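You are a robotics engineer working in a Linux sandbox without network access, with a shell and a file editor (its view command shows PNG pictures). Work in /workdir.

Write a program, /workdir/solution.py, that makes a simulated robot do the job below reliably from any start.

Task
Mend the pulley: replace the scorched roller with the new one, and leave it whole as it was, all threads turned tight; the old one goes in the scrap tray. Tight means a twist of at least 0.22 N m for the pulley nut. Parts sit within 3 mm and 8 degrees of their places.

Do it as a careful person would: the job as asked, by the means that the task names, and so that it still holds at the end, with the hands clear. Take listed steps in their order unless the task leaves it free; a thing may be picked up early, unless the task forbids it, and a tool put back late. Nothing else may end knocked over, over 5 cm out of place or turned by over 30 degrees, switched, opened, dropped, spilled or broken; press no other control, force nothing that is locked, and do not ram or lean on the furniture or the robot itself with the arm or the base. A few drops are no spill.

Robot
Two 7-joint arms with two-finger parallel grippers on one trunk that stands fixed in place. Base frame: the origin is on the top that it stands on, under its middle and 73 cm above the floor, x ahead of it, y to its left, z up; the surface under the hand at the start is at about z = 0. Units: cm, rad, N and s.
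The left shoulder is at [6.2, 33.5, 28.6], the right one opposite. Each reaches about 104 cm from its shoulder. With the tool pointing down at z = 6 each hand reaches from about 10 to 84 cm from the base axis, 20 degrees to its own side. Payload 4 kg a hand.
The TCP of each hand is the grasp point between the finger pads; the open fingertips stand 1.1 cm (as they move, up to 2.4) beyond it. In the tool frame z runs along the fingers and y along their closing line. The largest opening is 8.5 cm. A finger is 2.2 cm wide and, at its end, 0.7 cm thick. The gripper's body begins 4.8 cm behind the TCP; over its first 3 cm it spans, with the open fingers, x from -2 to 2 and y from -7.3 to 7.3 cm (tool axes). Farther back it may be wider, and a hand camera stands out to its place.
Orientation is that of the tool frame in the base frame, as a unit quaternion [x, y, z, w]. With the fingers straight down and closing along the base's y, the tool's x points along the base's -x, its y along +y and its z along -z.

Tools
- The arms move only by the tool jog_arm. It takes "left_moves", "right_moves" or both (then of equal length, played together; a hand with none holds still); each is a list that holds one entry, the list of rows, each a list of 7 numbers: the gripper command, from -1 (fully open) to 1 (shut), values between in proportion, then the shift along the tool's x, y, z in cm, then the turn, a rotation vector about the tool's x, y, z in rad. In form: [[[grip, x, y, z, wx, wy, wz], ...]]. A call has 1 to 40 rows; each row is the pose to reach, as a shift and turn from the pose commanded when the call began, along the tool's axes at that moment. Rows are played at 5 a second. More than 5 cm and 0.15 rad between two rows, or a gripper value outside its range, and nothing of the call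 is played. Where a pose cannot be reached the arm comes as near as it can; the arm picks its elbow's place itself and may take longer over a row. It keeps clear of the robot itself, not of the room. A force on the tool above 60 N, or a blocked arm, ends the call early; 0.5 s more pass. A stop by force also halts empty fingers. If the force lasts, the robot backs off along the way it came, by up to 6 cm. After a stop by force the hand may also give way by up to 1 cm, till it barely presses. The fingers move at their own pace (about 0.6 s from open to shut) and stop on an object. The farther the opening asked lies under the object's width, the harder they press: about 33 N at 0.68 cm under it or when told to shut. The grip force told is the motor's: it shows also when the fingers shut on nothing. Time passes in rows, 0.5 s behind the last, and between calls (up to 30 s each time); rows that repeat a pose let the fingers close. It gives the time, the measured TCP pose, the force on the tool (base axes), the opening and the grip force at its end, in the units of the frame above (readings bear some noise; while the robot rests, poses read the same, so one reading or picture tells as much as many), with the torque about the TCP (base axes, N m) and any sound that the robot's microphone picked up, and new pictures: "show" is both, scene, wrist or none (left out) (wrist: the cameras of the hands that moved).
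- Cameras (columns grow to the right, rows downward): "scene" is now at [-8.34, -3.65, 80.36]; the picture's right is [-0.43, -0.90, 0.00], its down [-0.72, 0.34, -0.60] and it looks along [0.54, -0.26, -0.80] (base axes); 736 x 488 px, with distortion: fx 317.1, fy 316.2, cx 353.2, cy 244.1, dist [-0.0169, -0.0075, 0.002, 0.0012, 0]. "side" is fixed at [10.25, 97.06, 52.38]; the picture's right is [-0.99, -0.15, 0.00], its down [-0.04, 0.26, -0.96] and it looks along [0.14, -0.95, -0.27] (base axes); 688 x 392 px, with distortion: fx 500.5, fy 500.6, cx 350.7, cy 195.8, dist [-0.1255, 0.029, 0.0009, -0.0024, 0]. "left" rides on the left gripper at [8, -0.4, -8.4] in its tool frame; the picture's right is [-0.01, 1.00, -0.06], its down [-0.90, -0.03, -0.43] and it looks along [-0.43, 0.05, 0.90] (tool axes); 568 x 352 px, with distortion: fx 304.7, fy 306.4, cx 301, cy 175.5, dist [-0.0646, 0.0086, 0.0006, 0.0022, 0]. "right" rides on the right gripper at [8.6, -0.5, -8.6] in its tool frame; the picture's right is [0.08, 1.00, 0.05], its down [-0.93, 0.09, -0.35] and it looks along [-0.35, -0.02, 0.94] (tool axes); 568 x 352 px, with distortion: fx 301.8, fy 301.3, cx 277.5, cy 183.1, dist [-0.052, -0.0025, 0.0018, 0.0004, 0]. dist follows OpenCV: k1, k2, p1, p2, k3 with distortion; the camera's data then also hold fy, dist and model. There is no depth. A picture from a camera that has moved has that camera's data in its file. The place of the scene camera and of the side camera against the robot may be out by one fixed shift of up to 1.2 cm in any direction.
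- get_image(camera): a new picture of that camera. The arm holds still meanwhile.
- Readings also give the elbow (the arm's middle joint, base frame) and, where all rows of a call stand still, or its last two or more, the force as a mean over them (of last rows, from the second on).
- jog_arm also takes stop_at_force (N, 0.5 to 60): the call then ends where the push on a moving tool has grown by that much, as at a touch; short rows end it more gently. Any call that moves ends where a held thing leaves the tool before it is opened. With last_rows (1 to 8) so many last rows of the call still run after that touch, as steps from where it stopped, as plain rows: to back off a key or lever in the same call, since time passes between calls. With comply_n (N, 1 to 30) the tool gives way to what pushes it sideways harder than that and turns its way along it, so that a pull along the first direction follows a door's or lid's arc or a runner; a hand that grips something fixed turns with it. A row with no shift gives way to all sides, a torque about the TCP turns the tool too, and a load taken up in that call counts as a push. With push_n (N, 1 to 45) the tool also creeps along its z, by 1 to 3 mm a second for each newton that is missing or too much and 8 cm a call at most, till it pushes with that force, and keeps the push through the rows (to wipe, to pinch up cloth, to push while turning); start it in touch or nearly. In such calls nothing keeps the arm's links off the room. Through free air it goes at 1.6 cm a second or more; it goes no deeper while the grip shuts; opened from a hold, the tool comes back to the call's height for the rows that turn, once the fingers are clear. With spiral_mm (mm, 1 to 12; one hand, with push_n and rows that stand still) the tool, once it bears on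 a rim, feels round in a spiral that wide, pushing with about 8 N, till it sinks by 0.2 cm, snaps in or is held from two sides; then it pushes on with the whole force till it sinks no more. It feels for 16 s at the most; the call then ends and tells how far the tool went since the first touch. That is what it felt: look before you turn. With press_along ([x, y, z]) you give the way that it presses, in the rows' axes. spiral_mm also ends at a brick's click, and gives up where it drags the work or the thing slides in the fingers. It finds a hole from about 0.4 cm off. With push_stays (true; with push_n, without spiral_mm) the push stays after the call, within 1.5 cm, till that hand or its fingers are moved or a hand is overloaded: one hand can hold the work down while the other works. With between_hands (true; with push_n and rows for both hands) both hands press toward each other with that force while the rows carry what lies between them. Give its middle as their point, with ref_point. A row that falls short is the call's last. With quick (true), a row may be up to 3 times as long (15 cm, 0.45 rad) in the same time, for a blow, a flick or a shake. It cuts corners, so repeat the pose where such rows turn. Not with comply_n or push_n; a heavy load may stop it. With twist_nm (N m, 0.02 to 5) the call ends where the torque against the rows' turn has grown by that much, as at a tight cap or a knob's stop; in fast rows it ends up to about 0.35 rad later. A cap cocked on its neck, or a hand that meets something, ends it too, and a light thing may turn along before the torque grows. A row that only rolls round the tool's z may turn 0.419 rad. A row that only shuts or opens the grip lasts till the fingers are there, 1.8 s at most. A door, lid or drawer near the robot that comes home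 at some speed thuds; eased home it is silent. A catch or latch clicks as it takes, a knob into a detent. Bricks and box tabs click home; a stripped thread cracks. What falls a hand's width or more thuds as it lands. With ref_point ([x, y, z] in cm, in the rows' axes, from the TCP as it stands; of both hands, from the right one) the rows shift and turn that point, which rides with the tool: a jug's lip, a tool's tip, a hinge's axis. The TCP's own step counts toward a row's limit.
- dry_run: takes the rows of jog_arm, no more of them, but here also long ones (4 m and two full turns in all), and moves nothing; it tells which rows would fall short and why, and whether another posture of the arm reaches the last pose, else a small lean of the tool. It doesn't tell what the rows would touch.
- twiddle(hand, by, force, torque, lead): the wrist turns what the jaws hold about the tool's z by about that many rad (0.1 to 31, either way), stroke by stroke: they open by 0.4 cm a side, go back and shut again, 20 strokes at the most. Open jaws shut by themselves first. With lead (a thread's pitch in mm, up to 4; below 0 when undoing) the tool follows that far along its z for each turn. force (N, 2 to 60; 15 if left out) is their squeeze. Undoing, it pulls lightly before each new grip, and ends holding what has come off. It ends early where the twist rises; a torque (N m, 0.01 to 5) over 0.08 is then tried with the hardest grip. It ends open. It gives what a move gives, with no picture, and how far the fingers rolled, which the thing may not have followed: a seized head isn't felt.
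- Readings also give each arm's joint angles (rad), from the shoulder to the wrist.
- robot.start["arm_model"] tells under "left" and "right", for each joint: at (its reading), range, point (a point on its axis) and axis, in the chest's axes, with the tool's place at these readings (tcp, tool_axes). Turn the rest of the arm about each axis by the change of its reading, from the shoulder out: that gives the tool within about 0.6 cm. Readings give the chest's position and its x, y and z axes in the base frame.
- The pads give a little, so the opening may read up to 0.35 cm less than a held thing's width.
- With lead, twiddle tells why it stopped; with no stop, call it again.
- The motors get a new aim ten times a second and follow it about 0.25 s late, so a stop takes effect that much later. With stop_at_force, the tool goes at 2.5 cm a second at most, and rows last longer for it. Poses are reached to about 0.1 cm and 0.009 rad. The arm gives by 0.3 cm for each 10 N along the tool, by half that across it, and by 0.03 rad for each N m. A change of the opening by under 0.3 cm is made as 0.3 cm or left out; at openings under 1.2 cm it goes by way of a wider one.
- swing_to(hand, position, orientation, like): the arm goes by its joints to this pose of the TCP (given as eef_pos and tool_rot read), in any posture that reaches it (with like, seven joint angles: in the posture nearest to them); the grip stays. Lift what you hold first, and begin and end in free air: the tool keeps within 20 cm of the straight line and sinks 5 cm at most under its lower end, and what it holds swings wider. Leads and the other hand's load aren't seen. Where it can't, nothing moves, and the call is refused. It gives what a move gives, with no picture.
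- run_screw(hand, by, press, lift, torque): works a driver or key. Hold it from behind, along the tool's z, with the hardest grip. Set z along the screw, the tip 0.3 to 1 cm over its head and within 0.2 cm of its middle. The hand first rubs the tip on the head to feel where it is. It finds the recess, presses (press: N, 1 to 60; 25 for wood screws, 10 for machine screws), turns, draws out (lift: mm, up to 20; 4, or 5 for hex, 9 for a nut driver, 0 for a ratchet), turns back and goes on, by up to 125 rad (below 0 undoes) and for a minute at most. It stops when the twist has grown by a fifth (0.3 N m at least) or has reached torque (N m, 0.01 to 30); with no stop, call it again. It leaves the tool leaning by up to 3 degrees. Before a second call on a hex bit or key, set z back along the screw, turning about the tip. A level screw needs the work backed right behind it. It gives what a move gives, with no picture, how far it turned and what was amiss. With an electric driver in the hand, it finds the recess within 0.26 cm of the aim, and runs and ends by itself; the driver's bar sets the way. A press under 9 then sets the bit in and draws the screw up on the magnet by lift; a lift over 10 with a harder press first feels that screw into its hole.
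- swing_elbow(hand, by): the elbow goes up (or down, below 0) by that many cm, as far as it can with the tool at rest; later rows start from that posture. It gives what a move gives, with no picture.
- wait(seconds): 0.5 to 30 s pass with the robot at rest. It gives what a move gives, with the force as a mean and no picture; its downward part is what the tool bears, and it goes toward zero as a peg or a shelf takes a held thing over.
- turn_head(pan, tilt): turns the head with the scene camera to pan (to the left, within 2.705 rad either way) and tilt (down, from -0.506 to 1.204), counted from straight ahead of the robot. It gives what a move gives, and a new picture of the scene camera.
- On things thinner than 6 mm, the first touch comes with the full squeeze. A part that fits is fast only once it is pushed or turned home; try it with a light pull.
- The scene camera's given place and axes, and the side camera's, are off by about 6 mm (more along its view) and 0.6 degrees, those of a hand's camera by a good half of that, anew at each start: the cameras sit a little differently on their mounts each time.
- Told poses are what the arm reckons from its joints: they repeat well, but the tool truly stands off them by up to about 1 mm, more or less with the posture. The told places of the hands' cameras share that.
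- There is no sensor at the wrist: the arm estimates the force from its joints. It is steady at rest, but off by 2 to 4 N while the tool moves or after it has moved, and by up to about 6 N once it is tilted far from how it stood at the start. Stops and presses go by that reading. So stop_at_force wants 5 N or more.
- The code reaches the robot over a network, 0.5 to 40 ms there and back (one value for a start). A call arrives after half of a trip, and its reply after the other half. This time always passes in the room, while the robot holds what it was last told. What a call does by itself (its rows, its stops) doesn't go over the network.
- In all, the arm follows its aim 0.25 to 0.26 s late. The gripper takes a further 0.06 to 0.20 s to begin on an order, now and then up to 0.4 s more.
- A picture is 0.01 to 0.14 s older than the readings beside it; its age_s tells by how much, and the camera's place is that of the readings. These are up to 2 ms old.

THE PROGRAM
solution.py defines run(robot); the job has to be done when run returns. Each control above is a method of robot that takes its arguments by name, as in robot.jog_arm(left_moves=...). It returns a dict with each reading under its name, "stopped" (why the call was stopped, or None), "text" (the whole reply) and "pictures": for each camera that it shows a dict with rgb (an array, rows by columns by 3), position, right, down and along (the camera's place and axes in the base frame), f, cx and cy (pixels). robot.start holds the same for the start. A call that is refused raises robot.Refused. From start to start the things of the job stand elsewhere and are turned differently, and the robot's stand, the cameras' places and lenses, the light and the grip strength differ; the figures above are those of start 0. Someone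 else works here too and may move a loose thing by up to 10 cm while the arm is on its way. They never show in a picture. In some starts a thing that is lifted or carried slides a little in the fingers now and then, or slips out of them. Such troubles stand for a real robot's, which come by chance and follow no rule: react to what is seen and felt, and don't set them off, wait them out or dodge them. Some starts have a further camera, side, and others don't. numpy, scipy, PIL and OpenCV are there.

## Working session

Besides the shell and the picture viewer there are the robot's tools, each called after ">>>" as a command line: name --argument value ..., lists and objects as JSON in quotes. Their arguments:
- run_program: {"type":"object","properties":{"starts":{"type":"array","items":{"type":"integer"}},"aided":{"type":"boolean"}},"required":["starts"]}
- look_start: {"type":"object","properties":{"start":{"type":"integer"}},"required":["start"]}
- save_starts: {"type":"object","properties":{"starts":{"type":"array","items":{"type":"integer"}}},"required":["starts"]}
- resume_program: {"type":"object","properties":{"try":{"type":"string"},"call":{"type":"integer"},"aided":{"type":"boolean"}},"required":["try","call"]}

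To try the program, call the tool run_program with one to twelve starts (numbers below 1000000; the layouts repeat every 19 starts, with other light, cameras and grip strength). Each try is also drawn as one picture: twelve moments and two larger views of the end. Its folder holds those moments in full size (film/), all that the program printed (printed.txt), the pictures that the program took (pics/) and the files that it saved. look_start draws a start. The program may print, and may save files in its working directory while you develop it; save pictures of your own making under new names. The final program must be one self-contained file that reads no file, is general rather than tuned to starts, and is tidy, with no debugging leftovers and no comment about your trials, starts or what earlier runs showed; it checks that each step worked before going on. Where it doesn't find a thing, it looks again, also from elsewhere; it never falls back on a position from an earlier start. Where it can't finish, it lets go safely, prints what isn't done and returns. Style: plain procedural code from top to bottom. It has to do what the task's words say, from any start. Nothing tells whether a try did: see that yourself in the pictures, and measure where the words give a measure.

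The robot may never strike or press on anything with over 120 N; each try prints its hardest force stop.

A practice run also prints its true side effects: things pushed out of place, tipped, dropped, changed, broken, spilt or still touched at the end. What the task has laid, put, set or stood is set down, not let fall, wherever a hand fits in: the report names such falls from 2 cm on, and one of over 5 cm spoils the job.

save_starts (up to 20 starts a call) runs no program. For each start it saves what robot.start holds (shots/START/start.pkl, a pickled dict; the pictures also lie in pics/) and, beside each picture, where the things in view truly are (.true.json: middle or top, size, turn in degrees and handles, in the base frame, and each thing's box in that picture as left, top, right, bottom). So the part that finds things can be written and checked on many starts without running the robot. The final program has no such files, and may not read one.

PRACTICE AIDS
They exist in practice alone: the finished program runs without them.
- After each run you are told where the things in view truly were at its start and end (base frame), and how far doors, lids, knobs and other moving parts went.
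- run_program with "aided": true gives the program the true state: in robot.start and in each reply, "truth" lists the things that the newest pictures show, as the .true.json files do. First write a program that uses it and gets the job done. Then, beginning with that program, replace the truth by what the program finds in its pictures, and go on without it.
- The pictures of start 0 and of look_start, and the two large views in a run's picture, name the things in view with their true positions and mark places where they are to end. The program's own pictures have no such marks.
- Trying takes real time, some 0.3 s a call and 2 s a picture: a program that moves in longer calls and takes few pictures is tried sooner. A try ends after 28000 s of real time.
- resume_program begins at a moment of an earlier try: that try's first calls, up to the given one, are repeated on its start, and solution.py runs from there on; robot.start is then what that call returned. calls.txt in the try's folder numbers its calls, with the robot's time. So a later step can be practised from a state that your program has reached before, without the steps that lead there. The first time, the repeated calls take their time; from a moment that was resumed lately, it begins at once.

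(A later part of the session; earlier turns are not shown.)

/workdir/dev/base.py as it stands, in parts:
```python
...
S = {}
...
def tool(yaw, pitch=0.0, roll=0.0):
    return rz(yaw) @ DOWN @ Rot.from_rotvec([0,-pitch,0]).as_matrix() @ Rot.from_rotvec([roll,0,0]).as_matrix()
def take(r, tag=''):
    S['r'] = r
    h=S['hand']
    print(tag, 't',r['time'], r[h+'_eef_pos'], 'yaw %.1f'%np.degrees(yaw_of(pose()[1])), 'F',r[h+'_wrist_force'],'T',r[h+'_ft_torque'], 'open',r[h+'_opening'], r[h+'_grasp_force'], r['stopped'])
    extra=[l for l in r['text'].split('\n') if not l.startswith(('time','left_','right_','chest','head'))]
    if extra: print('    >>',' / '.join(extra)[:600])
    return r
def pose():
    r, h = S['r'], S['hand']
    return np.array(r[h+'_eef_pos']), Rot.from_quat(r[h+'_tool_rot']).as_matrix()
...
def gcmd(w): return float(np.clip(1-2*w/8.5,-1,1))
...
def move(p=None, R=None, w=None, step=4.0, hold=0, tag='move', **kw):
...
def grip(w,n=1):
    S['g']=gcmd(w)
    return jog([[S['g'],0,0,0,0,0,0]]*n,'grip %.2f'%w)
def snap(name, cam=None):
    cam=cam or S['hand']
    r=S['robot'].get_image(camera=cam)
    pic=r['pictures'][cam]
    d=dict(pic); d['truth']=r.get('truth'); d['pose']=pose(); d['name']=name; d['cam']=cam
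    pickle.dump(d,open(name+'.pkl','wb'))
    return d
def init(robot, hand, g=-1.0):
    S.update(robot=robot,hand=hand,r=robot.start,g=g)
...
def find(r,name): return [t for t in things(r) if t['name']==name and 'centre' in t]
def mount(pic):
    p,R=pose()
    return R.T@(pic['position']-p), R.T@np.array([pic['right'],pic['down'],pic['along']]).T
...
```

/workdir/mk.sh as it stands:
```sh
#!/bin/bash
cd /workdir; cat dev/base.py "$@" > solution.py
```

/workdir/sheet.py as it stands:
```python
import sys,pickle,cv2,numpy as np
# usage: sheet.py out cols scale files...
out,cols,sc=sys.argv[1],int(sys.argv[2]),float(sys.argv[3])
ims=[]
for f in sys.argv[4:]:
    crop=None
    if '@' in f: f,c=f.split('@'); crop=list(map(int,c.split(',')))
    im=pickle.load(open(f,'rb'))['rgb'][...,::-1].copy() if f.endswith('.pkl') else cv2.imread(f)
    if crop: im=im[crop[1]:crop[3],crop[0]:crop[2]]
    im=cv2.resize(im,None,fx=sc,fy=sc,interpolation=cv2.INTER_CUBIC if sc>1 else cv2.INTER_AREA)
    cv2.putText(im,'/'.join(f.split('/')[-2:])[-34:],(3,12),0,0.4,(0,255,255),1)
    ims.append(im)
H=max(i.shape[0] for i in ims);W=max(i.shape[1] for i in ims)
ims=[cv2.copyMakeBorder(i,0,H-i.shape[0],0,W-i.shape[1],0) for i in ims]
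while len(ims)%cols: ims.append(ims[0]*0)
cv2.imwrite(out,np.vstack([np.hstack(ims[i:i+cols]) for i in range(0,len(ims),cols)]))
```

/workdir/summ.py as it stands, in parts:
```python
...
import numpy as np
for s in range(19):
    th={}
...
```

View /workdir/v/a.png

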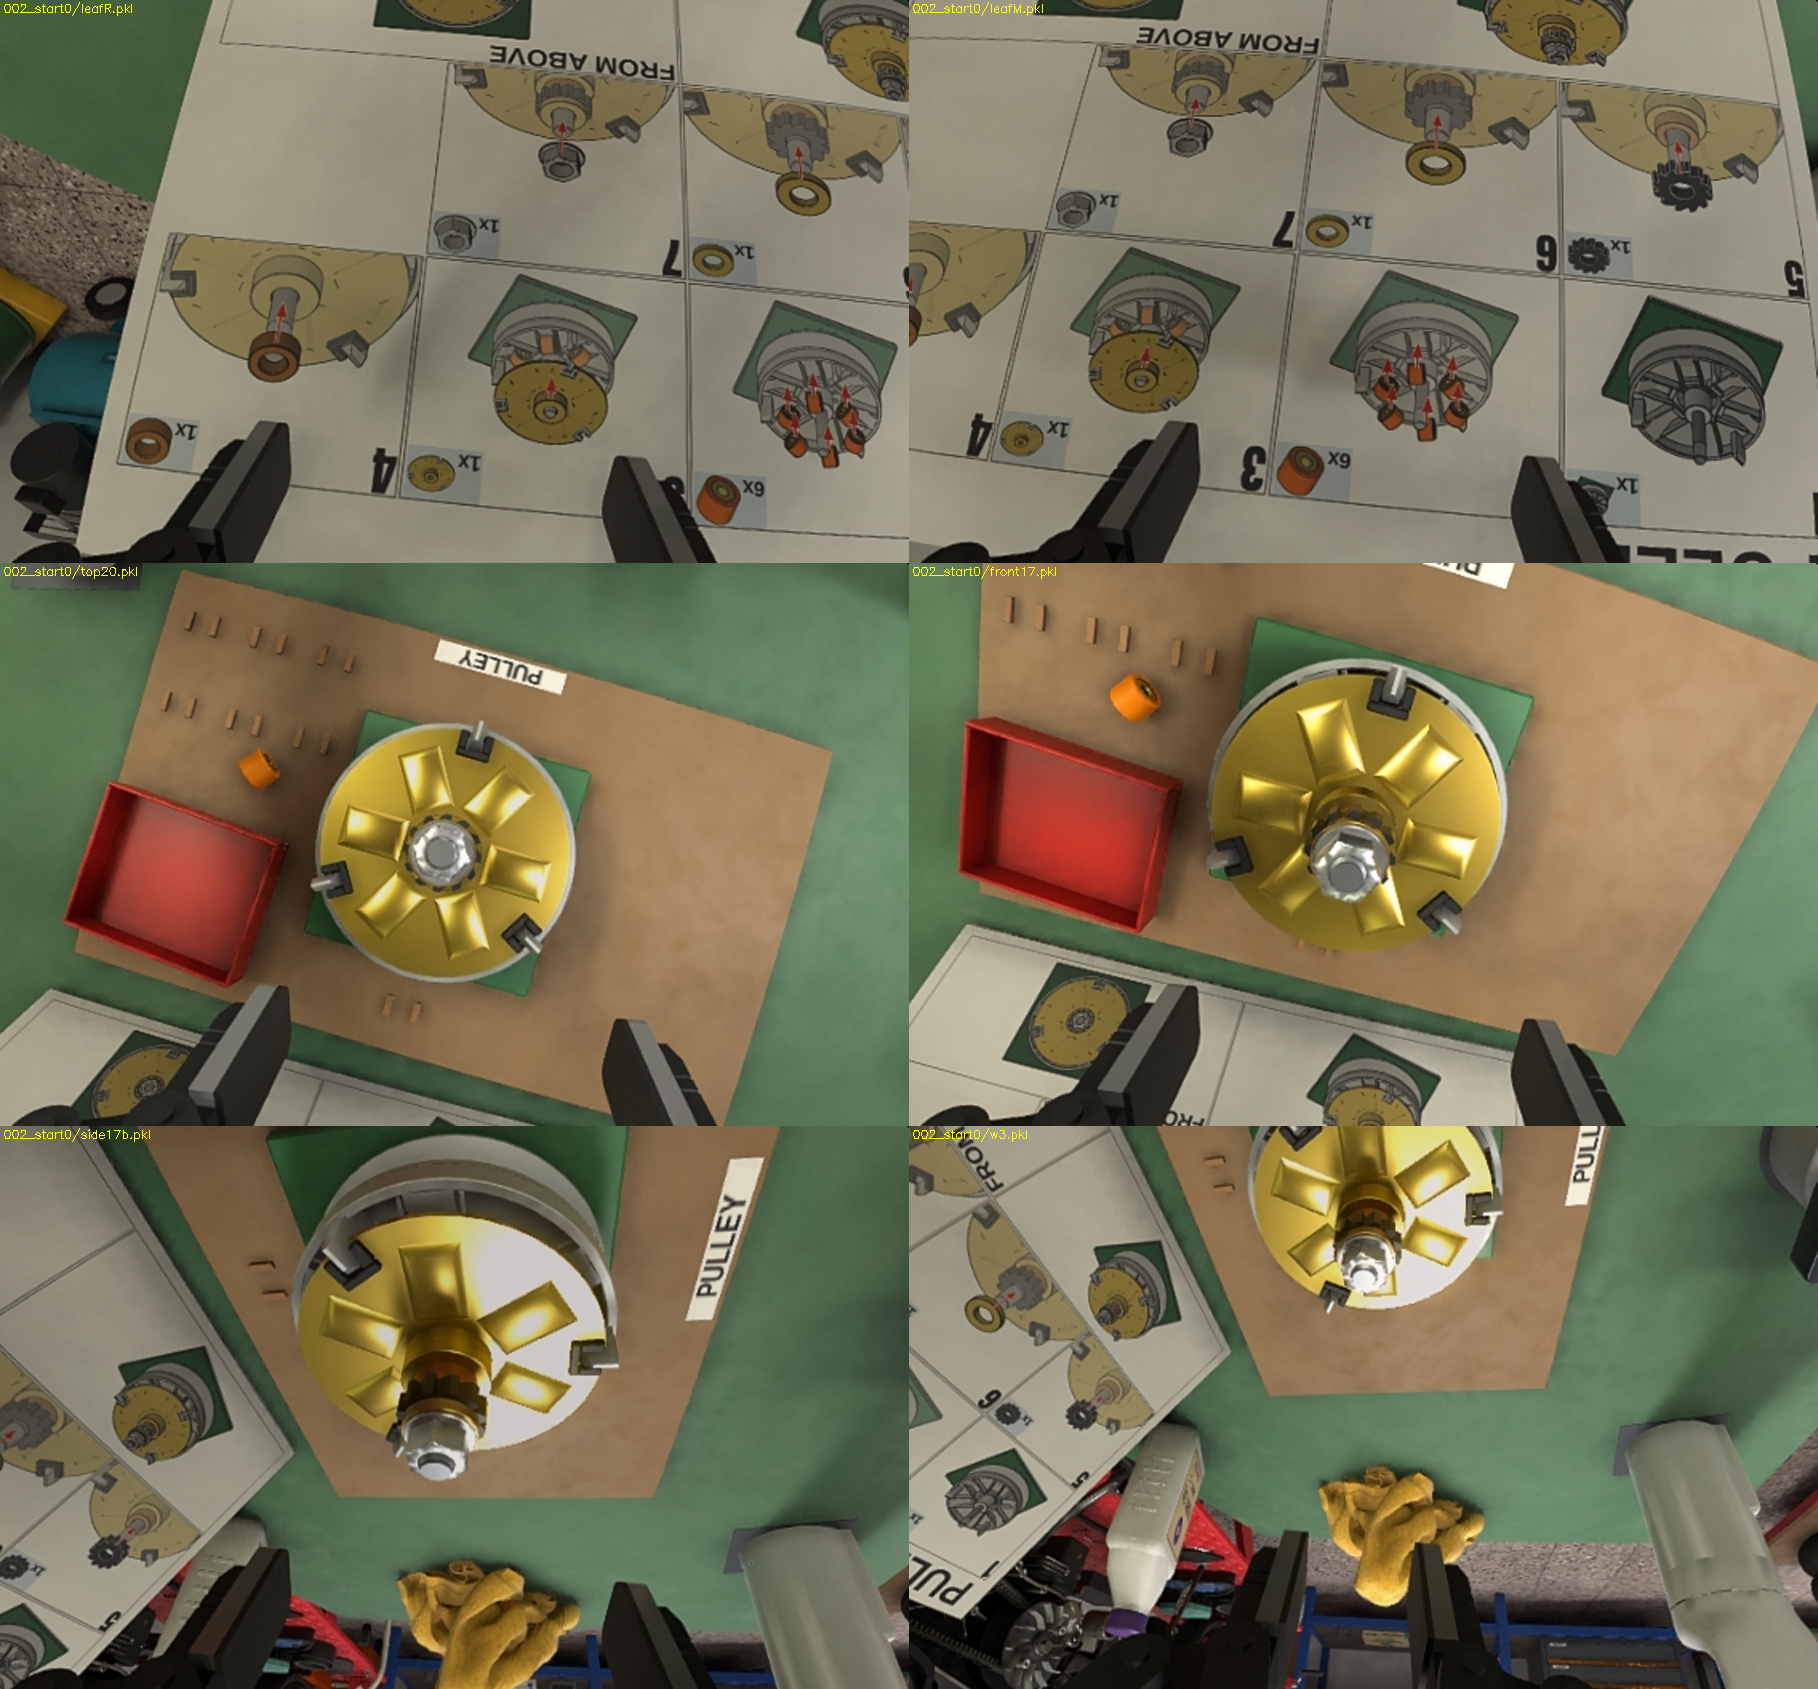

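View /workdir/v/b.png

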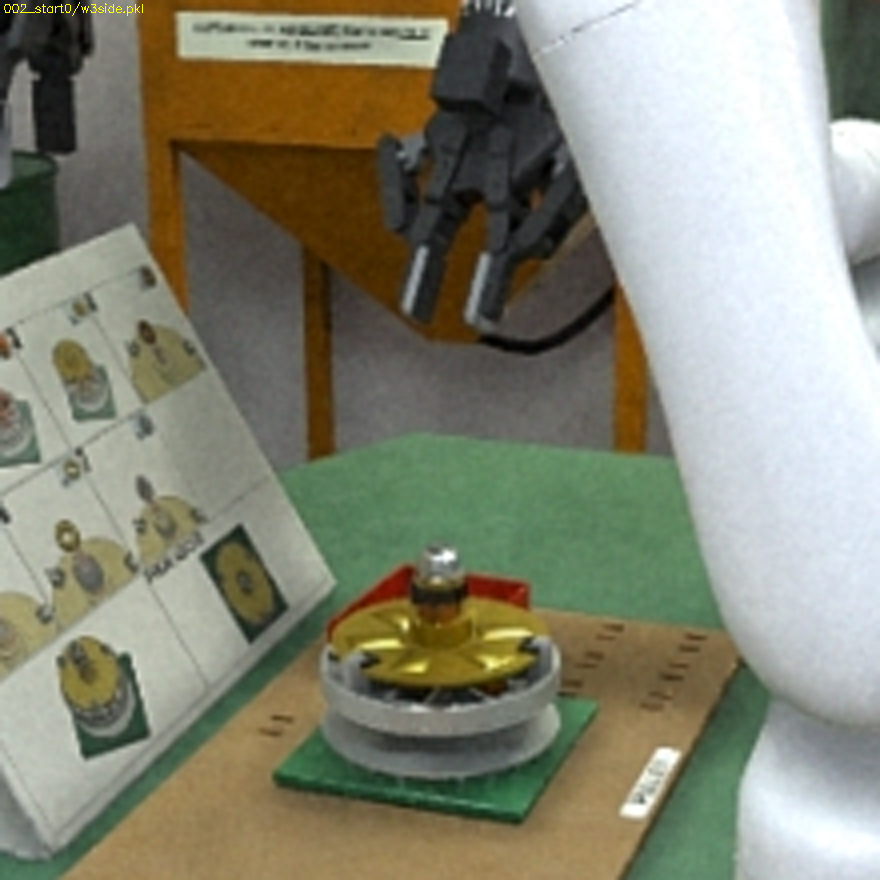

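>>> save_starts --starts '[19,20,21,22,23,24,25,26,27,28,29,30,31,32,33,34,35,36,37,38]'

```text
shots/19: start.pkl, pics/000_scene.true.json, pics/000_right.true.json, pics/000_left.true.json, pics/000_side.true.json
shots/20: start.pkl, pics/000_scene.true.json, pics/000_right.true.json, pics/000_left.true.json, pics/000_side.true.json
shots/21: start.pkl, pics/000_scene.true.json, pics/000_right.true.json, pics/000_left.true.json, pics/000_side.true.json
shots/22: start.pkl, pics/000_scene.true.json, pics/000_right.true.json, pics/000_left.true.json, pics/000_side.true.json
shots/23: start.pkl, pics/000_scene.true.json, pics/000_right.true.json, pics/000_left.true.json, pics/000_side.true.json
shots/24: start.pkl, pics/000_scene.true.json, pics/000_right.true.json, pics/000_left.true.json, pics/000_side.true.json
shots/25: start.pkl, pics/000_scene.true.json, pics/000_right.true.json, pics/000_left.true.json, pics/000_side.true.json
shots/26: start.pkl, pics/000_scene.true.json, pics/000_right.true.json, pics/000_left.true.json, pics/000_side.true.json
shots/27: start.pkl, pics/000_scene.true.json, pics/000_right.true.json, pics/000_left.true.json, pics/000_side.true.json
shots/28: start.pkl, pics/000_scene.true.json, pics/000_right.true.json, pics/000_left.true.json, pics/000_side.true.json
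shots/29: start.pkl, pics/000_scene.true.json, pics/000_right.true.json, pics/000_left.true.json, pics/000_side.true.json
shots/30: start.pkl, pics/000_scene.true.json, pics/000_right.true.json, pics/000_left.true.json, pics/000_side.true.json
shots/31: start.pkl, pics/000_scene.true.json, pics/000_right.true.json, pics/000_left.true.json, pics/000_side.true.json
shots/32: start.pkl, pics/000_scene.true.json, pics/000_right.true.json, pics/000_left.true.json, pics/000_side.true.json
shots/33: start.pkl, pics/000_scene.true.json, pics/000_right.true.json, pics/000_left.true.json, pics/000_side.true.json
shots/34: start.pkl, pics/000_scene.true.json, pics/000_right.true.json, pics/000_left.true.json, pics/000_side.true.json
shots/35: start.pkl, pics/000_scene.true.json, pics/000_right.true.json, pics/000_left.true.json, pics/000_side.true.json
shots/36: start.pkl, pics/000_scene.true.json, pics/000_right.true.json, pics/000_left.true.json, pics/000_side.true.json
shots/37: start.pkl, pics/000_scene.true.json, pics/000_right.true.json, pics/000_left.true.json, pics/000_side.true.json
shots/38: start.pkl, pics/000_scene.true.json, pics/000_right.true.json, pics/000_left.true.json, pics/000_side.true.json
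```

```bash
cd /workdir; sed -i 's/for s in range(19):/for s in map(int,sys.argv[1:]):/' summ.py; python3 summ.py 0 19 38 1 20 4 23 6 25 17 36
cat >> dev/base.py <<'E'
def tr(tag, names=('pulley nut','thrust washer','starter dog','bronze spacer','ramp plate')):
    d=snap(tag)
    for t in d['truth']:
        if t['name'] in names: print('      TRUE',t['name'],t['centre'],t['yaw'],t['tilt'],t['foot_top_z'])
    return d
E
sed -i "s/('time','left_','right_','chest','head')/('time','left_','right_','chest','head','left joints','right joints')/" dev/base.py
cat > dev/e2.py <<'E'
def run(robot):
    init(robot,'left')
    S['mount']=mount(robot.start['pictures']['left'])
    sh=find(robot.start,'sliding sheave')[0]
    c=np.array(sh['centre']); top=sh['foot_top_z'][1]
    at=lambda z,dx=0,dy=0: np.array([c[0]+dx,c[1]+dy,z])
    move(at(top+5),tool(0),w=0,hold=3)
    snap('a0')
    move(at(top+3),tool(0),hold=2)
    move(at(top+1.8),step=0.1,stop_at_force=6,tag='touch')
    take(robot.wait(seconds=0.5),'wait')
    move(at(top+3),tool(0),hold=2)
    for z in np.arange(2.7,2.0,-0.1):
        move(at(top+z),tool(0),hold=2,tag='z%.1f'%z)
    move(at(top+3.5),tool(0),hold=2)
    grip(3.6)
    for yaw,off in ((-11,0),(-11,0.2),(-11,-0.2),(-41,0),(-101,0),(-101,0.2)):
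        R=tool(np.radians(yaw)); o=R[:,1]*off
        move(at(top+2.4-1.1)+o,R,hold=2,tag='yaw%d off%.1f'%(yaw,off))
        grip(0,3)
        if off==0: snap('g%d'%-yaw)
        grip(3.6,2)
    move(at(top+2.4-1.1),tool(np.radians(-41)),hold=2)
    r=take(robot.twiddle(hand='left',by=-12,force=30,lead=-1.5),'twiddle')
    print(r['text']); print(r.keys())
    tr('tw1')
E
./mk.sh dev/e2.py
```

```text
== 0 board [27.7, -5.2, 0.8] [44.5, 26.7, 1.5] -101.0 [0.0, 1.5] sheave [27.7, -5.2, 7.5] -101.0 [1.2, 13.7]
      sheave 14.5x12.5 top13.7 | plate 12.1x1.7 top9.7 | spacer 2.5x1.0 top10.7 | dog 3.2x0.9 top11.6 | washer 2.8x0.5 top12.2 | nut 2.6x1.2 top13.4
      roller [12.6 -1.7] z2.2 t6 | tray [15.6  6.5] z2.4 t0 | scor r3.9 z6.8 a180.0 | leaflet [ 3.2 25.3] z12.7 t0
== 19 board [27.7, -5.2, 0.8] [44.5, 26.7, 1.5] -101.0 [0.0, 1.5] sheave [27.7, -5.2, 7.5] -101.0 [1.2, 13.7]
      sheave 14.5x12.5 top13.7 | plate 12.1x1.7 top9.7 | spacer 2.5x1.0 top10.7 | dog 3.2x0.9 top11.6 | washer 2.8x0.5 top12.2 | nut 2.6x1.2 top13.4
      roller [12.6 -1.7] z2.2 t6 | tray [15.6  6.5] z2.4 t0 | leaflet [ 3.2 25.3] z12.7 t0
== 38 board [27.7, -5.2, 0.8] [44.5, 26.7, 1.5] -101.0 [0.0, 1.5] sheave [27.7, -5.2, 7.5] -101.0 [1.2, 13.7]
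      sheave 14.5x12.5 top13.7 | plate 12.1x1.7 top9.7 | spacer 2.5x1.0 top10.7 | dog 3.2x0.9 top11.6 | washer 2.8x0.5 top12.2 | nut 2.6x1.2 top13.4
      roller [12.6 -1.7] z2.2 t6 | tray [15.6  6.5] z2.4 t0 | scor r3.9 z6.8 a180.0 | leaflet [ 3.2 25.3] z12.7 t0
== 1 board [32.9, 20.0, -0.2] [49.4, 27.1, 1.4] -79.0 [-0.9, 0.5] sheave [32.9, 20.0, 5.8] -79.0 [0.2, 11.4]
      sheave 12.9x11.2 top11.4 | plate 10.8x1.5 top7.8 | spacer 2.2x0.9 top8.7 | dog 2.9x0.8 top9.6 | washer 2.5x0.5 top10.0 | nut 2.3x1.1 top11.2 y214
      roller [21.6 -3.8] z1.2 t6 | tray [21.7  5.1] z1.4 t0 | scor r3.3 z5.2 a0.0 | leaflet [ 0.6 25. ] z11.5 t0
== 20 board [32.9, 20.0, -0.2] [49.4, 27.1, 1.4] -79.0 [-0.9, 0.5] sheave [32.9, 20.0, 5.8] -79.0 [0.2, 11.4]
      sheave 12.9x11.2 top11.4 | plate 10.8x1.5 top7.8 | spacer 2.2x0.9 top8.7 | dog 2.9x0.8 top9.6 | washer 2.5x0.5 top10.0 | nut 2.3x1.1 top11.2 y214
      roller [21.6 -3.8] z1.2 t6 | tray [21.7  5.1] z1.4 t0 | leaflet [ 0.6 25. ] z11.5 t0
== 4 board [31.2, 0.9, 0.4] [46.7, 28.7, 1.5] -96.0 [-0.4, 1.1] sheave [31.2, 0.9, 6.4] -96.0 [0.8, 12.1]
      sheave 13.0x11.2 top12.1 | plate 10.9x1.5 top8.4 | spacer 2.2x0.9 top9.4 | dog 2.9x0.8 top10.2 | washer 2.5x0.5 top10.7 | nut 2.3x1.1 top11.8
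      roller [14.8 -7.3] z1.5 t90 | tray [17.9  5.8] z2.0 t0 | leaflet [-0.  25.9] z12.7 t0
== 23 board [31.2, 0.9, 0.4] [46.7, 28.7, 1.5] -96.0 [-0.4, 1.1] sheave [31.2, 0.9, 6.4] -96.0 [0.8, 12.1]
      sheave 13.0x11.2 top12.1 | plate 10.9x1.5 top8.4 | spacer 2.2x0.9 top9.4 | dog 2.9x0.8 top10.2 | washer 2.5x0.5 top10.7 | nut 2.3x1.1 top11.8
      roller [14.8 -7.3] z1.5 t90 | tray [17.9  5.8] z2.0 t0 | leaflet [-0.  25.9] z12.7 t0
== 6 board [24.1, -4.9, 7.0] [13.8, 13.8, 12.0] -114.0 [1.0, 12.9] sheave [24.1, -4.9, 7.0] -114.0 [1.0, 12.9]
      sheave 13.8x12.0 top12.9 | plate 11.6x1.6 top9.1 | spacer 2.4x1.0 top10.1 | dog 3.1x0.9 top11.0 | nut 2.5x1.2 top12.6
      roller [ 5.  11.6] z2.0 t6 | leaflet [-4.8 23.9] z12.2 t0
== 25 board [24.1, -4.9, 7.0] [13.8, 13.8, 12.0] -114.0 [1.0, 12.9] sheave [24.1, -4.9, 7.0] -114.0 [1.0, 12.9]
      sheave 13.8x12.0 top12.9 | plate 11.6x1.6 top9.1 | spacer 2.4x1.0 top10.1 | dog 3.1x0.9 top11.0 | washer 2.7x0.5 top11.5 | nut 2.5x1.2 top12.6
      roller [ 5.  11.6] z2.0 t6 | tray [19.8  7.7] z2.1 t0 | scor r3.6 z6.3 a120.0 | leaflet [-4.8 23.9] z12.2 t0
== 17 board [21.6, 3.2, -0.2] [49.4, 28.8, 1.4] -77.0 [-0.9, 0.5] sheave [21.1, 5.9, 6.5] -73.0 [0.2, 12.8]
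      sheave 14.5x12.6 top12.8 | plate 12.2x1.7 top8.8 | spacer 2.5x1.0 top9.8 | dog 3.2x0.9 top10.7 | washer 2.8x0.5 top11.2 | nut 2.6x1.2 top12.6 y346
      roller [13.  -2.2] z1.3 t0 | tray [22.6  6.2] z1.4 t0 | scor r3.7 z5.8 a60.0 | leaflet [ 3.  25.8] z12.0 t0
== 36 board [21.6, 3.2, -0.2] [49.4, 28.8, 1.4] -77.0 [-0.9, 0.5] sheave [21.1, 5.9, 6.5] -73.0 [0.2, 12.8]
      sheave 14.5x12.6 top12.8 | plate 12.2x1.7 top8.8 | spacer 2.5x1.0 top9.8 | dog 3.2x0.9 top10.7 | washer 2.8x0.5 top11.2 | nut 2.6x1.2 top12.6 y346
      roller [13.  -2.2] z1.3 t0 | tray [22.6  6.2] z1.4 t0 | scor r3.7 z5.8 a60.0 | leaflet [ 3.  25.8] z12.0 t0
```

>>> run_program --starts '[0]' --aided true

```text
start 0: the program ran to its end; ended at 115 s after 40 calls; force stops 0; side effects: the hand isn't clear of va nut; va nut was turned back after it was tightened; picture: runs/004_start0/film.png
truly, at the start (base frame, cm): roller middle [23.6, -17.2, 2.2], turned -143.0 degrees; roller middle [24.9, -2.8, 6.8], turned 139.0 degrees; ramp plate middle [27.6, -5.2, 8.9], turned -101.0 degrees; starter dog middle [27.7, -5.2, 11.2], turned -101.0 degrees; bronze spacer middle [27.7, -5.2, 10.2], turned -101.0 degrees; thrust washer middle [27.7, -5.2, 11.9], turned -101.0 degrees; pulley nut middle [27.7, -5.2, 12.8], turned -101.0 degrees; scorched roller middle [28.4, -1.4, 6.8], turned 79.0 degrees; scrap tray top [31.1, -21.8, 1.6], turned 75.0 degrees; scrap tray middle [31.1, -21.8, 2.4], turned 75.0 degrees; pulley leaflet middle [51.9, -13.2, 12.7], turned -99.0 degrees; fork oil bottle middle [61.0, 21.3, 10.9], turned 62.0 degrees; sliding sheave middle [27.7, -5.2, 7.5], turned -101.0 degrees; pulley board middle [27.7, -5.2, 0.8], turned -101.0 degrees
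truly, at the end (base frame, cm): roller middle [23.6, -17.2, 2.2], turned -143.0 degrees; roller middle [24.9, -2.8, 6.8], turned 139.0 degrees; ramp plate middle [27.6, -5.2, 8.9], turned -101.0 degrees; starter dog middle [27.7, -5.2, 11.2], turned -101.0 degrees; bronze spacer middle [27.7, -5.2, 10.2], turned -101.0 degrees; thrust washer middle [27.7, -5.2, 11.9], turned -100.0 degrees; pulley nut middle [27.7, -5.2, 13.0], turned -135.0 degrees; scorched roller middle [28.4, -1.5, 6.8], turned 79.0 degrees; scrap tray top [31.1, -21.9, 1.6], turned 75.0 degrees; sliding sheave middle [27.7, -5.2, 7.5], turned -101.0 degrees; pulley board middle [27.7, -5.2, 0.8], turned -101.0 degrees; scrap tray middle [31.1, -21.9, 2.4], turned 75.0 degrees; pulley leaflet middle [51.9, -13.2, 12.7], turned -99.0 degrees; fork oil bottle middle [61.0, 21.3, 10.9], turned 62.0 degrees
 1.3, 1.9] T [-0.23, -0.02, 0.1] open 3.59 0.0 None
grip 0.00 t 40.9 [27.63, -5.42, 15.04] yaw -101.2 F [2.2, 0.4, 2.2] T [-0.29, -0.3, 0.04] open 1.96 32.8 None
grip 3.60 t 42.1 [27.48, -5.35, 15.04] yaw -101.1 F [-0.5, 0.9, 2.8] T [-0.09, -0.07, 0.01] open 3.59 0.0 None
yaw-101 off0.2 t 43.2 [27.91, -5.29, 14.92] yaw -100.7 F [-1.2, 0.7, 2.7] T [-0.16, -0.12, -0.02] open 3.59 0.1 None
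grip 0.00 t 44.8 [27.72, -5.26, 14.93] yaw -100.9 F [-3.9, 1.5, 2.6] T [-0.2, 0.13, 0.1] open 1.96 32.8 None
grip 3.60 t 45.9 [27.9, -5.29, 14.91] yaw -100.9 F [-1.7, 1.4, 1.7] T [-0.22, -0.23, 0.05] open 3.59 0.1 None
move t 48.4 [27.7, -5.24, 15.09] yaw -41.2 F [0.4, 0.4, 1.1] T [-0.13, -0.02, -0.07] open 3.59 0.1 None
twiddle t 114.6 [27.74, -5.12, 15.44] yaw 104.8 F [0.2, -1.1, 2.2] T [0.17, -0.05, 0.05] open 3.08 0.1 None
    >> fingers rolled: -12.008 / strokes: 6
time: 114.6
left_eef_pos: [27.74, -5.12, 15.44]
left_tool_rot: [0.792, -0.61, 0.0, 0.002]
left_wrist_force: [0.2, -1.1, 2.2]
left_mean force: [0.16, -0.92, 2.2]
left_ft_torque: [0.17, -0.05, 0.05]
left_opening: 3.08
left_grasp_force: 0.1
left_joint angles: [0.777, 0.515, -0.393, 1.756, 0.236, 0.916, 0.044]
left_elbow: [20.98, 19.08, 65.31]
right_eef_pos: [35.31, -29.49, 34.19]
right_tool_rot: [0.001, 1.0, 0.0, 0.0]
right_wrist_force: [-0.1, -0.4, -0.1]
right_mean force: [-0.18, -0.32, -0.22]
right_ft_torque: [0.06, -0.04, 0.0]
right_opening: 8.51
right_grasp_force: 0.1
right_joint angles: [1.967, -0.6, 1.14, 1.806, 0.538, 1.609, 2.258]
right_elbow: [15.8, -54.11, 63.6]
chest position: [-0.01, -0.01, 28.58]
chest axes: [[1.0, 0.0, 0.0], [0.0, 1.0, 0.0], [0.0, 0.0, 1.0]]
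head pan, tilt: [-0.445, 0.927]
fingers rolled: -12.008
strokes: 6
dict_keys(['stopped', 'text', 'time', 'left_eef_pos', 'left_tool_rot', 'left_wrist_force', 'left_mean force', 'left_ft_torque', 'left_opening', 'left_grasp_force', 'left_joint angles', 'left_elbow', 'right_eef_pos', 'right_tool_rot', 'right_wrist_force', 'right_mean force', 'right_ft_torque', 'right_opening', 'right_grasp_force', 'right_joint angles', 'right_elbow', 'chest position', 'chest axes', 'head pan, tilt', 'fingers rolled', 'strokes', 'truth', 'pictures'])
      TRUE ramp plate [27.6, -5.2, 8.9] -101.0 0 [8.0, 9.7]
      TRUE starter dog [27.7, -5.2, 11.2] -101.0 0 [10.7, 11.6]
      TRUE bronze spacer [27.7, -5.2, 10.2] -101.0 0 [9.7, 10.7]
      TRUE thrust washer [27.7, -5.2, 11.9] -100.0 0 [11.6, 12.2]
      TRUE pulley nut [27.7, -5.2, 13.0] -135.0 0 [12.4, 13.6]
```

```bash
cd /workdir; R=runs/004_start0; head -42 $R/printed.txt; python3 sheet.py v/a.png 4 2.5 $R/{a0,g11,g41,tw1}.pkl@200,150,400,352
```

```text
move t 2.8 [27.67, -5.2, 18.72] yaw 0.2 F [-0.9, 0.5, 1.4] T [-0.11, -0.2, 0.15] open 0.0 25.8 None
move t 3.9 [27.71, -5.18, 16.69] yaw -0.3 F [0.9, 0.4, 1.3] T [-0.11, 0.06, 0.01] open 0.0 26.0 None
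touch t 6.4 [27.71, -5.2, 16.09] yaw -0.3 F [0.2, 0.2, 1.9] T [-0.15, -0.06, 0.06] open 0.0 26.6 stopped in row 10 (left hand): the force on the tool changed by as much as was asked; the commanded pose now lies on the row's line, as far along as the tool got
    >> stopped in row 10 (left hand): the force on the tool changed by as much as was asked; the commanded pose now lies on the row's line, as far along as the tool got
wait t 7.4 [27.71, -5.21, 16.09] yaw -0.3 F [0.4, 0.2, 1.8] T [-0.17, -0.05, 0.07] open 0.0 26.4 None
move t 8.6 [27.68, -5.17, 16.73] yaw 0.2 F [0.4, 0.1, 1.0] T [-0.14, 0.01, 0.05] open 0.0 26.4 None
z2.7 t 9.7 [27.71, -5.19, 16.39] yaw -0.3 F [0.7, 0.8, 2.2] T [-0.27, 0.12, 0.13] open 0.0 26.2 None
z2.6 t 10.8 [27.71, -5.21, 16.29] yaw 0.2 F [0.6, 0.4, 2.3] T [-0.2, 0.1, 0.06] open 0.0 26.2 None
z2.5 t 12.0 [27.71, -5.21, 16.19] yaw 0.2 F [0.9, -0.4, 3.2] T [-0.11, 0.1, 0.12] open 0.0 26.6 None
z2.4 t 13.1 [27.7, -5.21, 16.08] yaw -0.3 F [0.8, 0.3, 3.0] T [-0.2, 0.05, 0.12] open 0.0 26.2 None
z2.3 t 14.2 [27.7, -5.19, 16.08] yaw 0.3 F [0.0, 0.2, 5.1] T [-0.11, -0.08, 0.13] open 0.0 26.3 None
z2.2 t 15.4 [27.71, -5.22, 16.08] yaw -0.2 F [-1.0, 0.9, 6.8] T [-0.08, -0.18, 0.12] open 0.0 26.9 None
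z2.1 t 16.5 [27.72, -5.21, 16.08] yaw -0.2 F [-1.3, 3.3, 12.7] T [-0.04, -0.06, 0.14] open 0.0 23.2 None
z2.0 t 17.6 [27.71, -5.21, 16.08] yaw 0.2 F [-0.8, 4.1, 20.4] T [0.04, -0.05, 0.15] open 0.0 23.0 None
move t 18.8 [27.64, -5.18, 16.28] yaw 0.3 F [-0.3, -0.9, 1.5] T [0.05, -0.1, 0.16] open 0.0 26.7 None
grip 3.60 t 19.7 [27.66, -5.16, 16.31] yaw -0.0 F [-0.9, -0.9, 1.6] T [0.04, -0.24, 0.01] open 3.59 0.1 None
yaw-11 off0.0 t 21.0 [27.66, -5.18, 15.01] yaw -10.9 F [-1.1, 0.7, 2.4] T [-0.2, -0.21, 0.01] open 3.59 0.0 None
grip 0.00 t 22.4 [27.69, -5.13, 15.03] yaw -10.9 F [-0.5, 3.0, 3.3] T [-0.18, -0.2, 0.04] open 2.24 32.8 None
grip 3.60 t 23.8 [27.7, -5.18, 14.99] yaw -10.9 F [-0.9, 0.6, 2.2] T [-0.24, -0.19, 0.11] open 3.65 0.0 None
yaw-11 off0.2 t 24.9 [27.75, -5.05, 15.02] yaw -10.9 F [-0.6, 0.5, 2.6] T [-0.13, -0.12, 0.08] open 3.65 0.1 None
grip 0.00 t 26.4 [27.73, -5.12, 15.0] yaw -10.9 F [-1.3, -1.7, 2.5] T [-0.17, -0.13, 0.06] open 2.24 32.8 None
grip 3.60 t 27.8 [27.77, -5.03, 14.98] yaw -11.0 F [-0.6, 0.8, 2.3] T [-0.17, -0.07, 0.03] open 3.65 0.1 None
yaw-11 off-0.2 t 28.9 [27.6, -5.4, 14.99] yaw -11.0 F [-1.5, 1.3, 2.3] T [-0.34, -0.29, -0.03] open 3.65 0.1 None
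grip 0.00 t 30.4 [27.66, -5.13, 14.99] yaw -10.8 F [-1.1, 5.8, 4.5] T [-0.18, -0.25, 0.05] open 2.24 32.7 None
grip 3.60 t 32.0 [27.66, -5.13, 14.98] yaw -10.8 F [-1.4, 1.4, 2.9] T [-0.28, -0.22, 0.04] open 3.65 0.0 None
yaw-41 off0.0 t 33.7 [27.68, -5.5, 14.99] yaw -41.4 F [-0.2, 0.3, 2.7] T [-0.2, -0.05, 0.03] open 3.65 0.0 None
grip 0.00 t 35.2 [27.86, -5.28, 15.04] yaw -41.2 F [2.4, 2.4, 3.1] T [0.08, -0.17, -0.1] open 1.96 32.7 None
grip 3.60 t 36.8 [27.86, -5.28, 15.04] yaw -41.2 F [-0.4, -0.9, 2.2] T [0.02, -0.14, -0.12] open 3.59 0.1 None
yaw-101 off0.0 t 39.4 [27.48, -5.4, 15.02] yaw -101.3 F [-0.1, 1.3, 1.9] T [-0.23, -0.02, 0.1] open 3.59 0.0 None
grip 0.00 t 40.9 [27.63, -5.42, 15.04] yaw -101.2 F [2.2, 0.4, 2.2] T [-0.29, -0.3, 0.04] open 1.96 32.8 None
grip 3.60 t 42.1 [27.48, -5.35, 15.04] yaw -101.1 F [-0.5, 0.9, 2.8] T [-0.09, -0.07, 0.01] open 3.59 0.0 None
yaw-101 off0.2 t 43.2 [27.91, -5.29, 14.92] yaw -100.7 F [-1.2, 0.7, 2.7] T [-0.16, -0.12, -0.02] open 3.59 0.1 None
grip 0.00 t 44.8 [27.72, -5.26, 14.93] yaw -100.9 F [-3.9, 1.5, 2.6] T [-0.2, 0.13, 0.1] open 1.96 32.8 None
grip 3.60 t 45.9 [27.9, -5.29, 14.91] yaw -100.9 F [-1.7, 1.4, 1.7] T [-0.22, -0.23, 0.05] open 3.59 0.1 None
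move t 48.4 [27.7, -5.24, 15.09] yaw -41.2 F [0.4, 0.4, 1.1] T [-0.13, -0.02, -0.07] open 3.59 0.1 None
twiddle t 114.6 [27.74, -5.12, 15.44] yaw 104.8 F [0.2, -1.1, 2.2] T [0.17, -0.05, 0.05] open 3.08 0.1 None
    >> fingers rolled: -12.008 / strokes: 6
time: 114.6
left_eef_pos: [27.74, -5.12, 15.44]
left_tool_rot: [0.792, -0.61, 0.0, 0.002]
left_wrist_force: [0.2, -1.1, 2.2]
left_mean force: [0.16, -0.92, 2.2]
```

View /workdir/v/a.png

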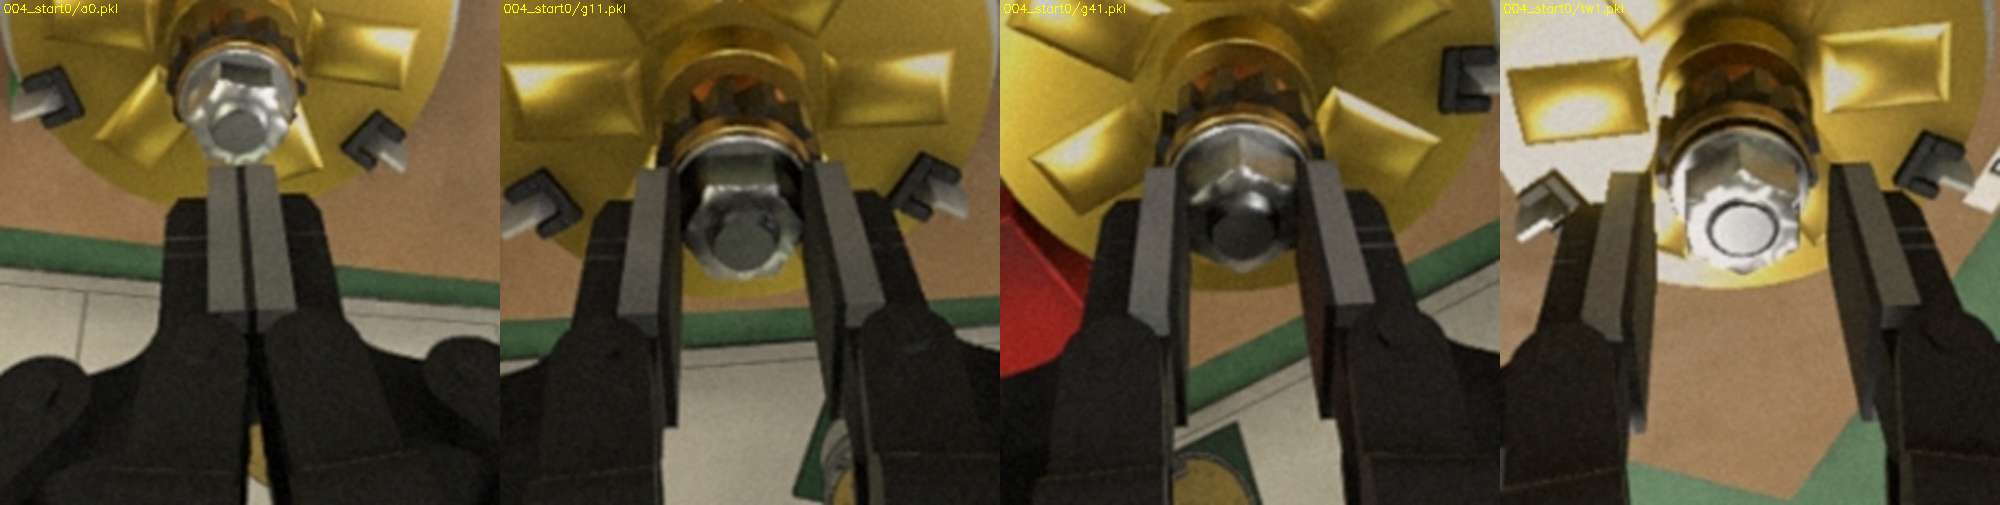

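```bash
cd /workdir; tail -4 runs/004_start0/calls.txt | cut -c1-200; cat >> dev/base.py <<'E'
def go(p=None,R=None,**kw):
    if R is None: R=pose()[1]
    move(p,R,hold=1,**kw)
    p1,R1=pose()
    if np.linalg.norm(p1-p)>0.05 or Rot.from_matrix(R1.T@R).magnitude()>0.008: move(p,R,hold=1,tag='  fix')
E
cat > dev/e3.py <<'E'
import time
def run(robot):
    init(robot,'left',gcmd(3.1))
    c=np.array([27.66,-5.15]); top=13.7
    at=lambda z,dx=0,dy=0: np.array([c[0]+dx,c[1]+dy,z])
    for k in range(12):
        t=time.time()
        r=take(robot.twiddle(hand='left',by=-6.28,force=30,lead=-1.3),'twiddle')
        print('real',time.time()-t)
        tr('tw%d'%k,('pulley nut',))
        if r['left_grasp_force']>5: break
    S['g']=1
    move(pose()[0]+[0,0,3],step=0.5,stop_at_force=10)
    tr('lift')
E
./mk.sh dev/e3.py
```

```text
37 45.9 s jog_arm
38 48.4 s jog_arm
39 114.6 s twiddle
40 114.6 s get_image
```

>>> resume_program --try "004_start0" --call 40 --aided true

```text
start 0: the program ran to its end; ended at 237 s after 10 calls; force stops 0; side effects: va nut is still touched; picture: runs/005_start0/film.png
truly, at the start (base frame, cm): roller middle [23.6, -17.2, 2.2], turned -143.0 degrees; roller middle [24.9, -2.8, 6.8], turned 139.0 degrees; ramp plate middle [27.6, -5.2, 8.9], turned -101.0 degrees; starter dog middle [27.7, -5.2, 11.2], turned -101.0 degrees; bronze spacer middle [27.7, -5.2, 10.2], turned -101.0 degrees; thrust washer middle [27.7, -5.2, 11.9], turned -101.0 degrees; pulley nut middle [27.7, -5.2, 12.8], turned -101.0 degrees; scorched roller middle [28.4, -1.4, 6.8], turned 79.0 degrees; scrap tray top [31.1, -21.8, 1.6], turned 75.0 degrees; scrap tray middle [31.1, -21.8, 2.4], turned 75.0 degrees; pulley leaflet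 middle [51.9, -13.2, 12.7], turned -99.0 degrees; fork oil bottle middle [61.0, 21.3, 10.9], turned 62.0 degrees; sliding sheave middle [27.7, -5.2, 7.5], turned -101.0 degrees; pulley board middle [27.7, -5.2, 0.8], turned -101.0 degrees
truly, at the end (base frame, cm): roller middle [23.6, -17.2, 2.2], turned -143.0 degrees; roller middle [24.9, -2.8, 6.8], turned 139.0 degrees; ramp plate middle [27.6, -5.2, 8.9], turned -101.0 degrees; starter dog middle [27.7, -5.2, 11.2], turned -101.0 degrees; bronze spacer middle [27.7, -5.2, 10.2], turned -101.0 degrees; thrust washer middle [27.7, -5.2, 11.9], turned -100.0 degrees; pulley nut middle [27.7, -5.2, 17.0], turned 75.0 degrees; scorched roller middle [28.4, -1.5, 6.8], turned 79.0 degrees; scrap tray top [31.1, -21.9, 1.6], turned 75.0 degrees; sliding sheave middle [27.7, -5.2, 7.5], turned -101.0 degrees; pulley board middle [27.7, -5.2, 0.8], turned -101.0 degrees; scrap tray middle [31.1, -21.9, 2.4], turned 75.0 degrees; pulley leaflet middle [51.9, -13.2, 12.7], turned -99.0 degrees; fork oil bottle middle [61.0, 21.3, 10.9], turned 62.0 degrees
twiddle t 142.6 [27.72, -5.2, 15.52] yaw -75.3 F [-1.0, 0.5, 0.6] T [-0.13, -0.23, 0.05] open 3.08 0.0 None
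    >> fingers rolled: -6.283 / strokes: 3
real 56.716224193573
      TRUE pulley nut [27.7, -5.2, 13.1] -135.0 0 [12.5, 13.8]
twiddle t 179.3 [27.7, -5.13, 15.7] yaw -75.3 F [-0.6, -0.1, -0.1] T [-0.05, -0.01, 0.26] open 3.08 0.0 None
    >> fingers rolled: -6.283 / strokes: 3
real 58.526830434799194
      TRUE pulley nut [27.7, -5.2, 13.3] -135.0 0 [12.7, 13.9]
twiddle t 215.9 [27.69, -5.1, 15.91] yaw -75.3 F [-1.6, -1.2, 1.3] T [0.25, -0.34, 0.03] open 2.96 0.1 None
    >> fingers rolled: -6.283 / strokes: 3
real 54.71951699256897
      TRUE pulley nut [27.7, -5.2, 13.4] -135.0 0 [12.8, 14.0]
twiddle t 235.0 [27.71, -5.11, 16.49] yaw -45.0 F [-0.7, 1.1, 2.0] T [-0.3, -0.12, 0.08] open 1.96 32.6 it has come off its thread and is still held
    >> fingers rolled: -3.665 / strokes: 2 / stopped: it has come off its thread and is still held
real 27.207762479782104
      TRUE pulley nut [27.7, -5.1, 13.9] 75.0 1 [13.3, 14.6]
move t 236.9 [27.7, -5.16, 19.54] yaw -45.0 F [0.5, 0.2, 1.7] T [-0.16, 0.02, -0.06] open 1.96 32.3 None
      TRUE ramp plate [27.6, -5.2, 8.9] -101.0 0 [8.0, 9.7]
      TRUE starter dog [27.7, -5.2, 11.2] -101.0 0 [10.7, 11.6]
      TRUE bronze spacer [27.7, -5.2, 10.2] -101.0 0 [9.7, 10.7]
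      TRUE thrust washer [27.7, -5.2, 11.9] -100.0 0 [11.6, 12.2]
      TRUE pulley nut [27.7, -5.2, 17.0] 75.0 1 [16.3, 17.6]
```

```bash
cd /workdir; ls runs; cat runs/005*/printed.txt; tail -5 runs/005*/calls.txt | cut -c1-150
```

```text
002_start0
004_start0
005_start0
twiddle t 142.6 [27.72, -5.2, 15.52] yaw -75.3 F [-1.0, 0.5, 0.6] T [-0.13, -0.23, 0.05] open 3.08 0.0 None
    >> fingers rolled: -6.283 / strokes: 3
real 56.716224193573
      TRUE pulley nut [27.7, -5.2, 13.1] -135.0 0 [12.5, 13.8]
twiddle t 179.3 [27.7, -5.13, 15.7] yaw -75.3 F [-0.6, -0.1, -0.1] T [-0.05, -0.01, 0.26] open 3.08 0.0 None
    >> fingers rolled: -6.283 / strokes: 3
real 58.526830434799194
      TRUE pulley nut [27.7, -5.2, 13.3] -135.0 0 [12.7, 13.9]
twiddle t 215.9 [27.69, -5.1, 15.91] yaw -75.3 F [-1.6, -1.2, 1.3] T [0.25, -0.34, 0.03] open 2.96 0.1 None
    >> fingers rolled: -6.283 / strokes: 3
real 54.71951699256897
      TRUE pulley nut [27.7, -5.2, 13.4] -135.0 0 [12.8, 14.0]
twiddle t 235.0 [27.71, -5.11, 16.49] yaw -45.0 F [-0.7, 1.1, 2.0] T [-0.3, -0.12, 0.08] open 1.96 32.6 it has come off its thread and is still held
    >> fingers rolled: -3.665 / strokes: 2 / stopped: it has come off its thread and is still held
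real 27.207762479782104
      TRUE pulley nut [27.7, -5.1, 13.9] 75.0 1 [13.3, 14.6]
move t 236.9 [27.7, -5.16, 19.54] yaw -45.0 F [0.5, 0.2, 1.7] T [-0.16, 0.02, -0.06] open 1.96 32.3 None
      TRUE ramp plate [27.6, -5.2, 8.9] -101.0 0 [8.0, 9.7]
      TRUE starter dog [27.7, -5.2, 11.2] -101.0 0 [10.7, 11.6]
      TRUE bronze spacer [27.7, -5.2, 10.2] -101.0 0 [9.7, 10.7]
      TRUE thrust washer [27.7, -5.2, 11.9] -100.0 0 [11.6, 12.2]
      TRUE pulley nut [27.7, -5.2, 17.0] 75.0 1 [16.3, 17.6]
46 215.9 s get_image
47 235.0 s twiddle
48 235.0 s get_image
49 236.9 s jog_arm
50 237.0 s get_image
```

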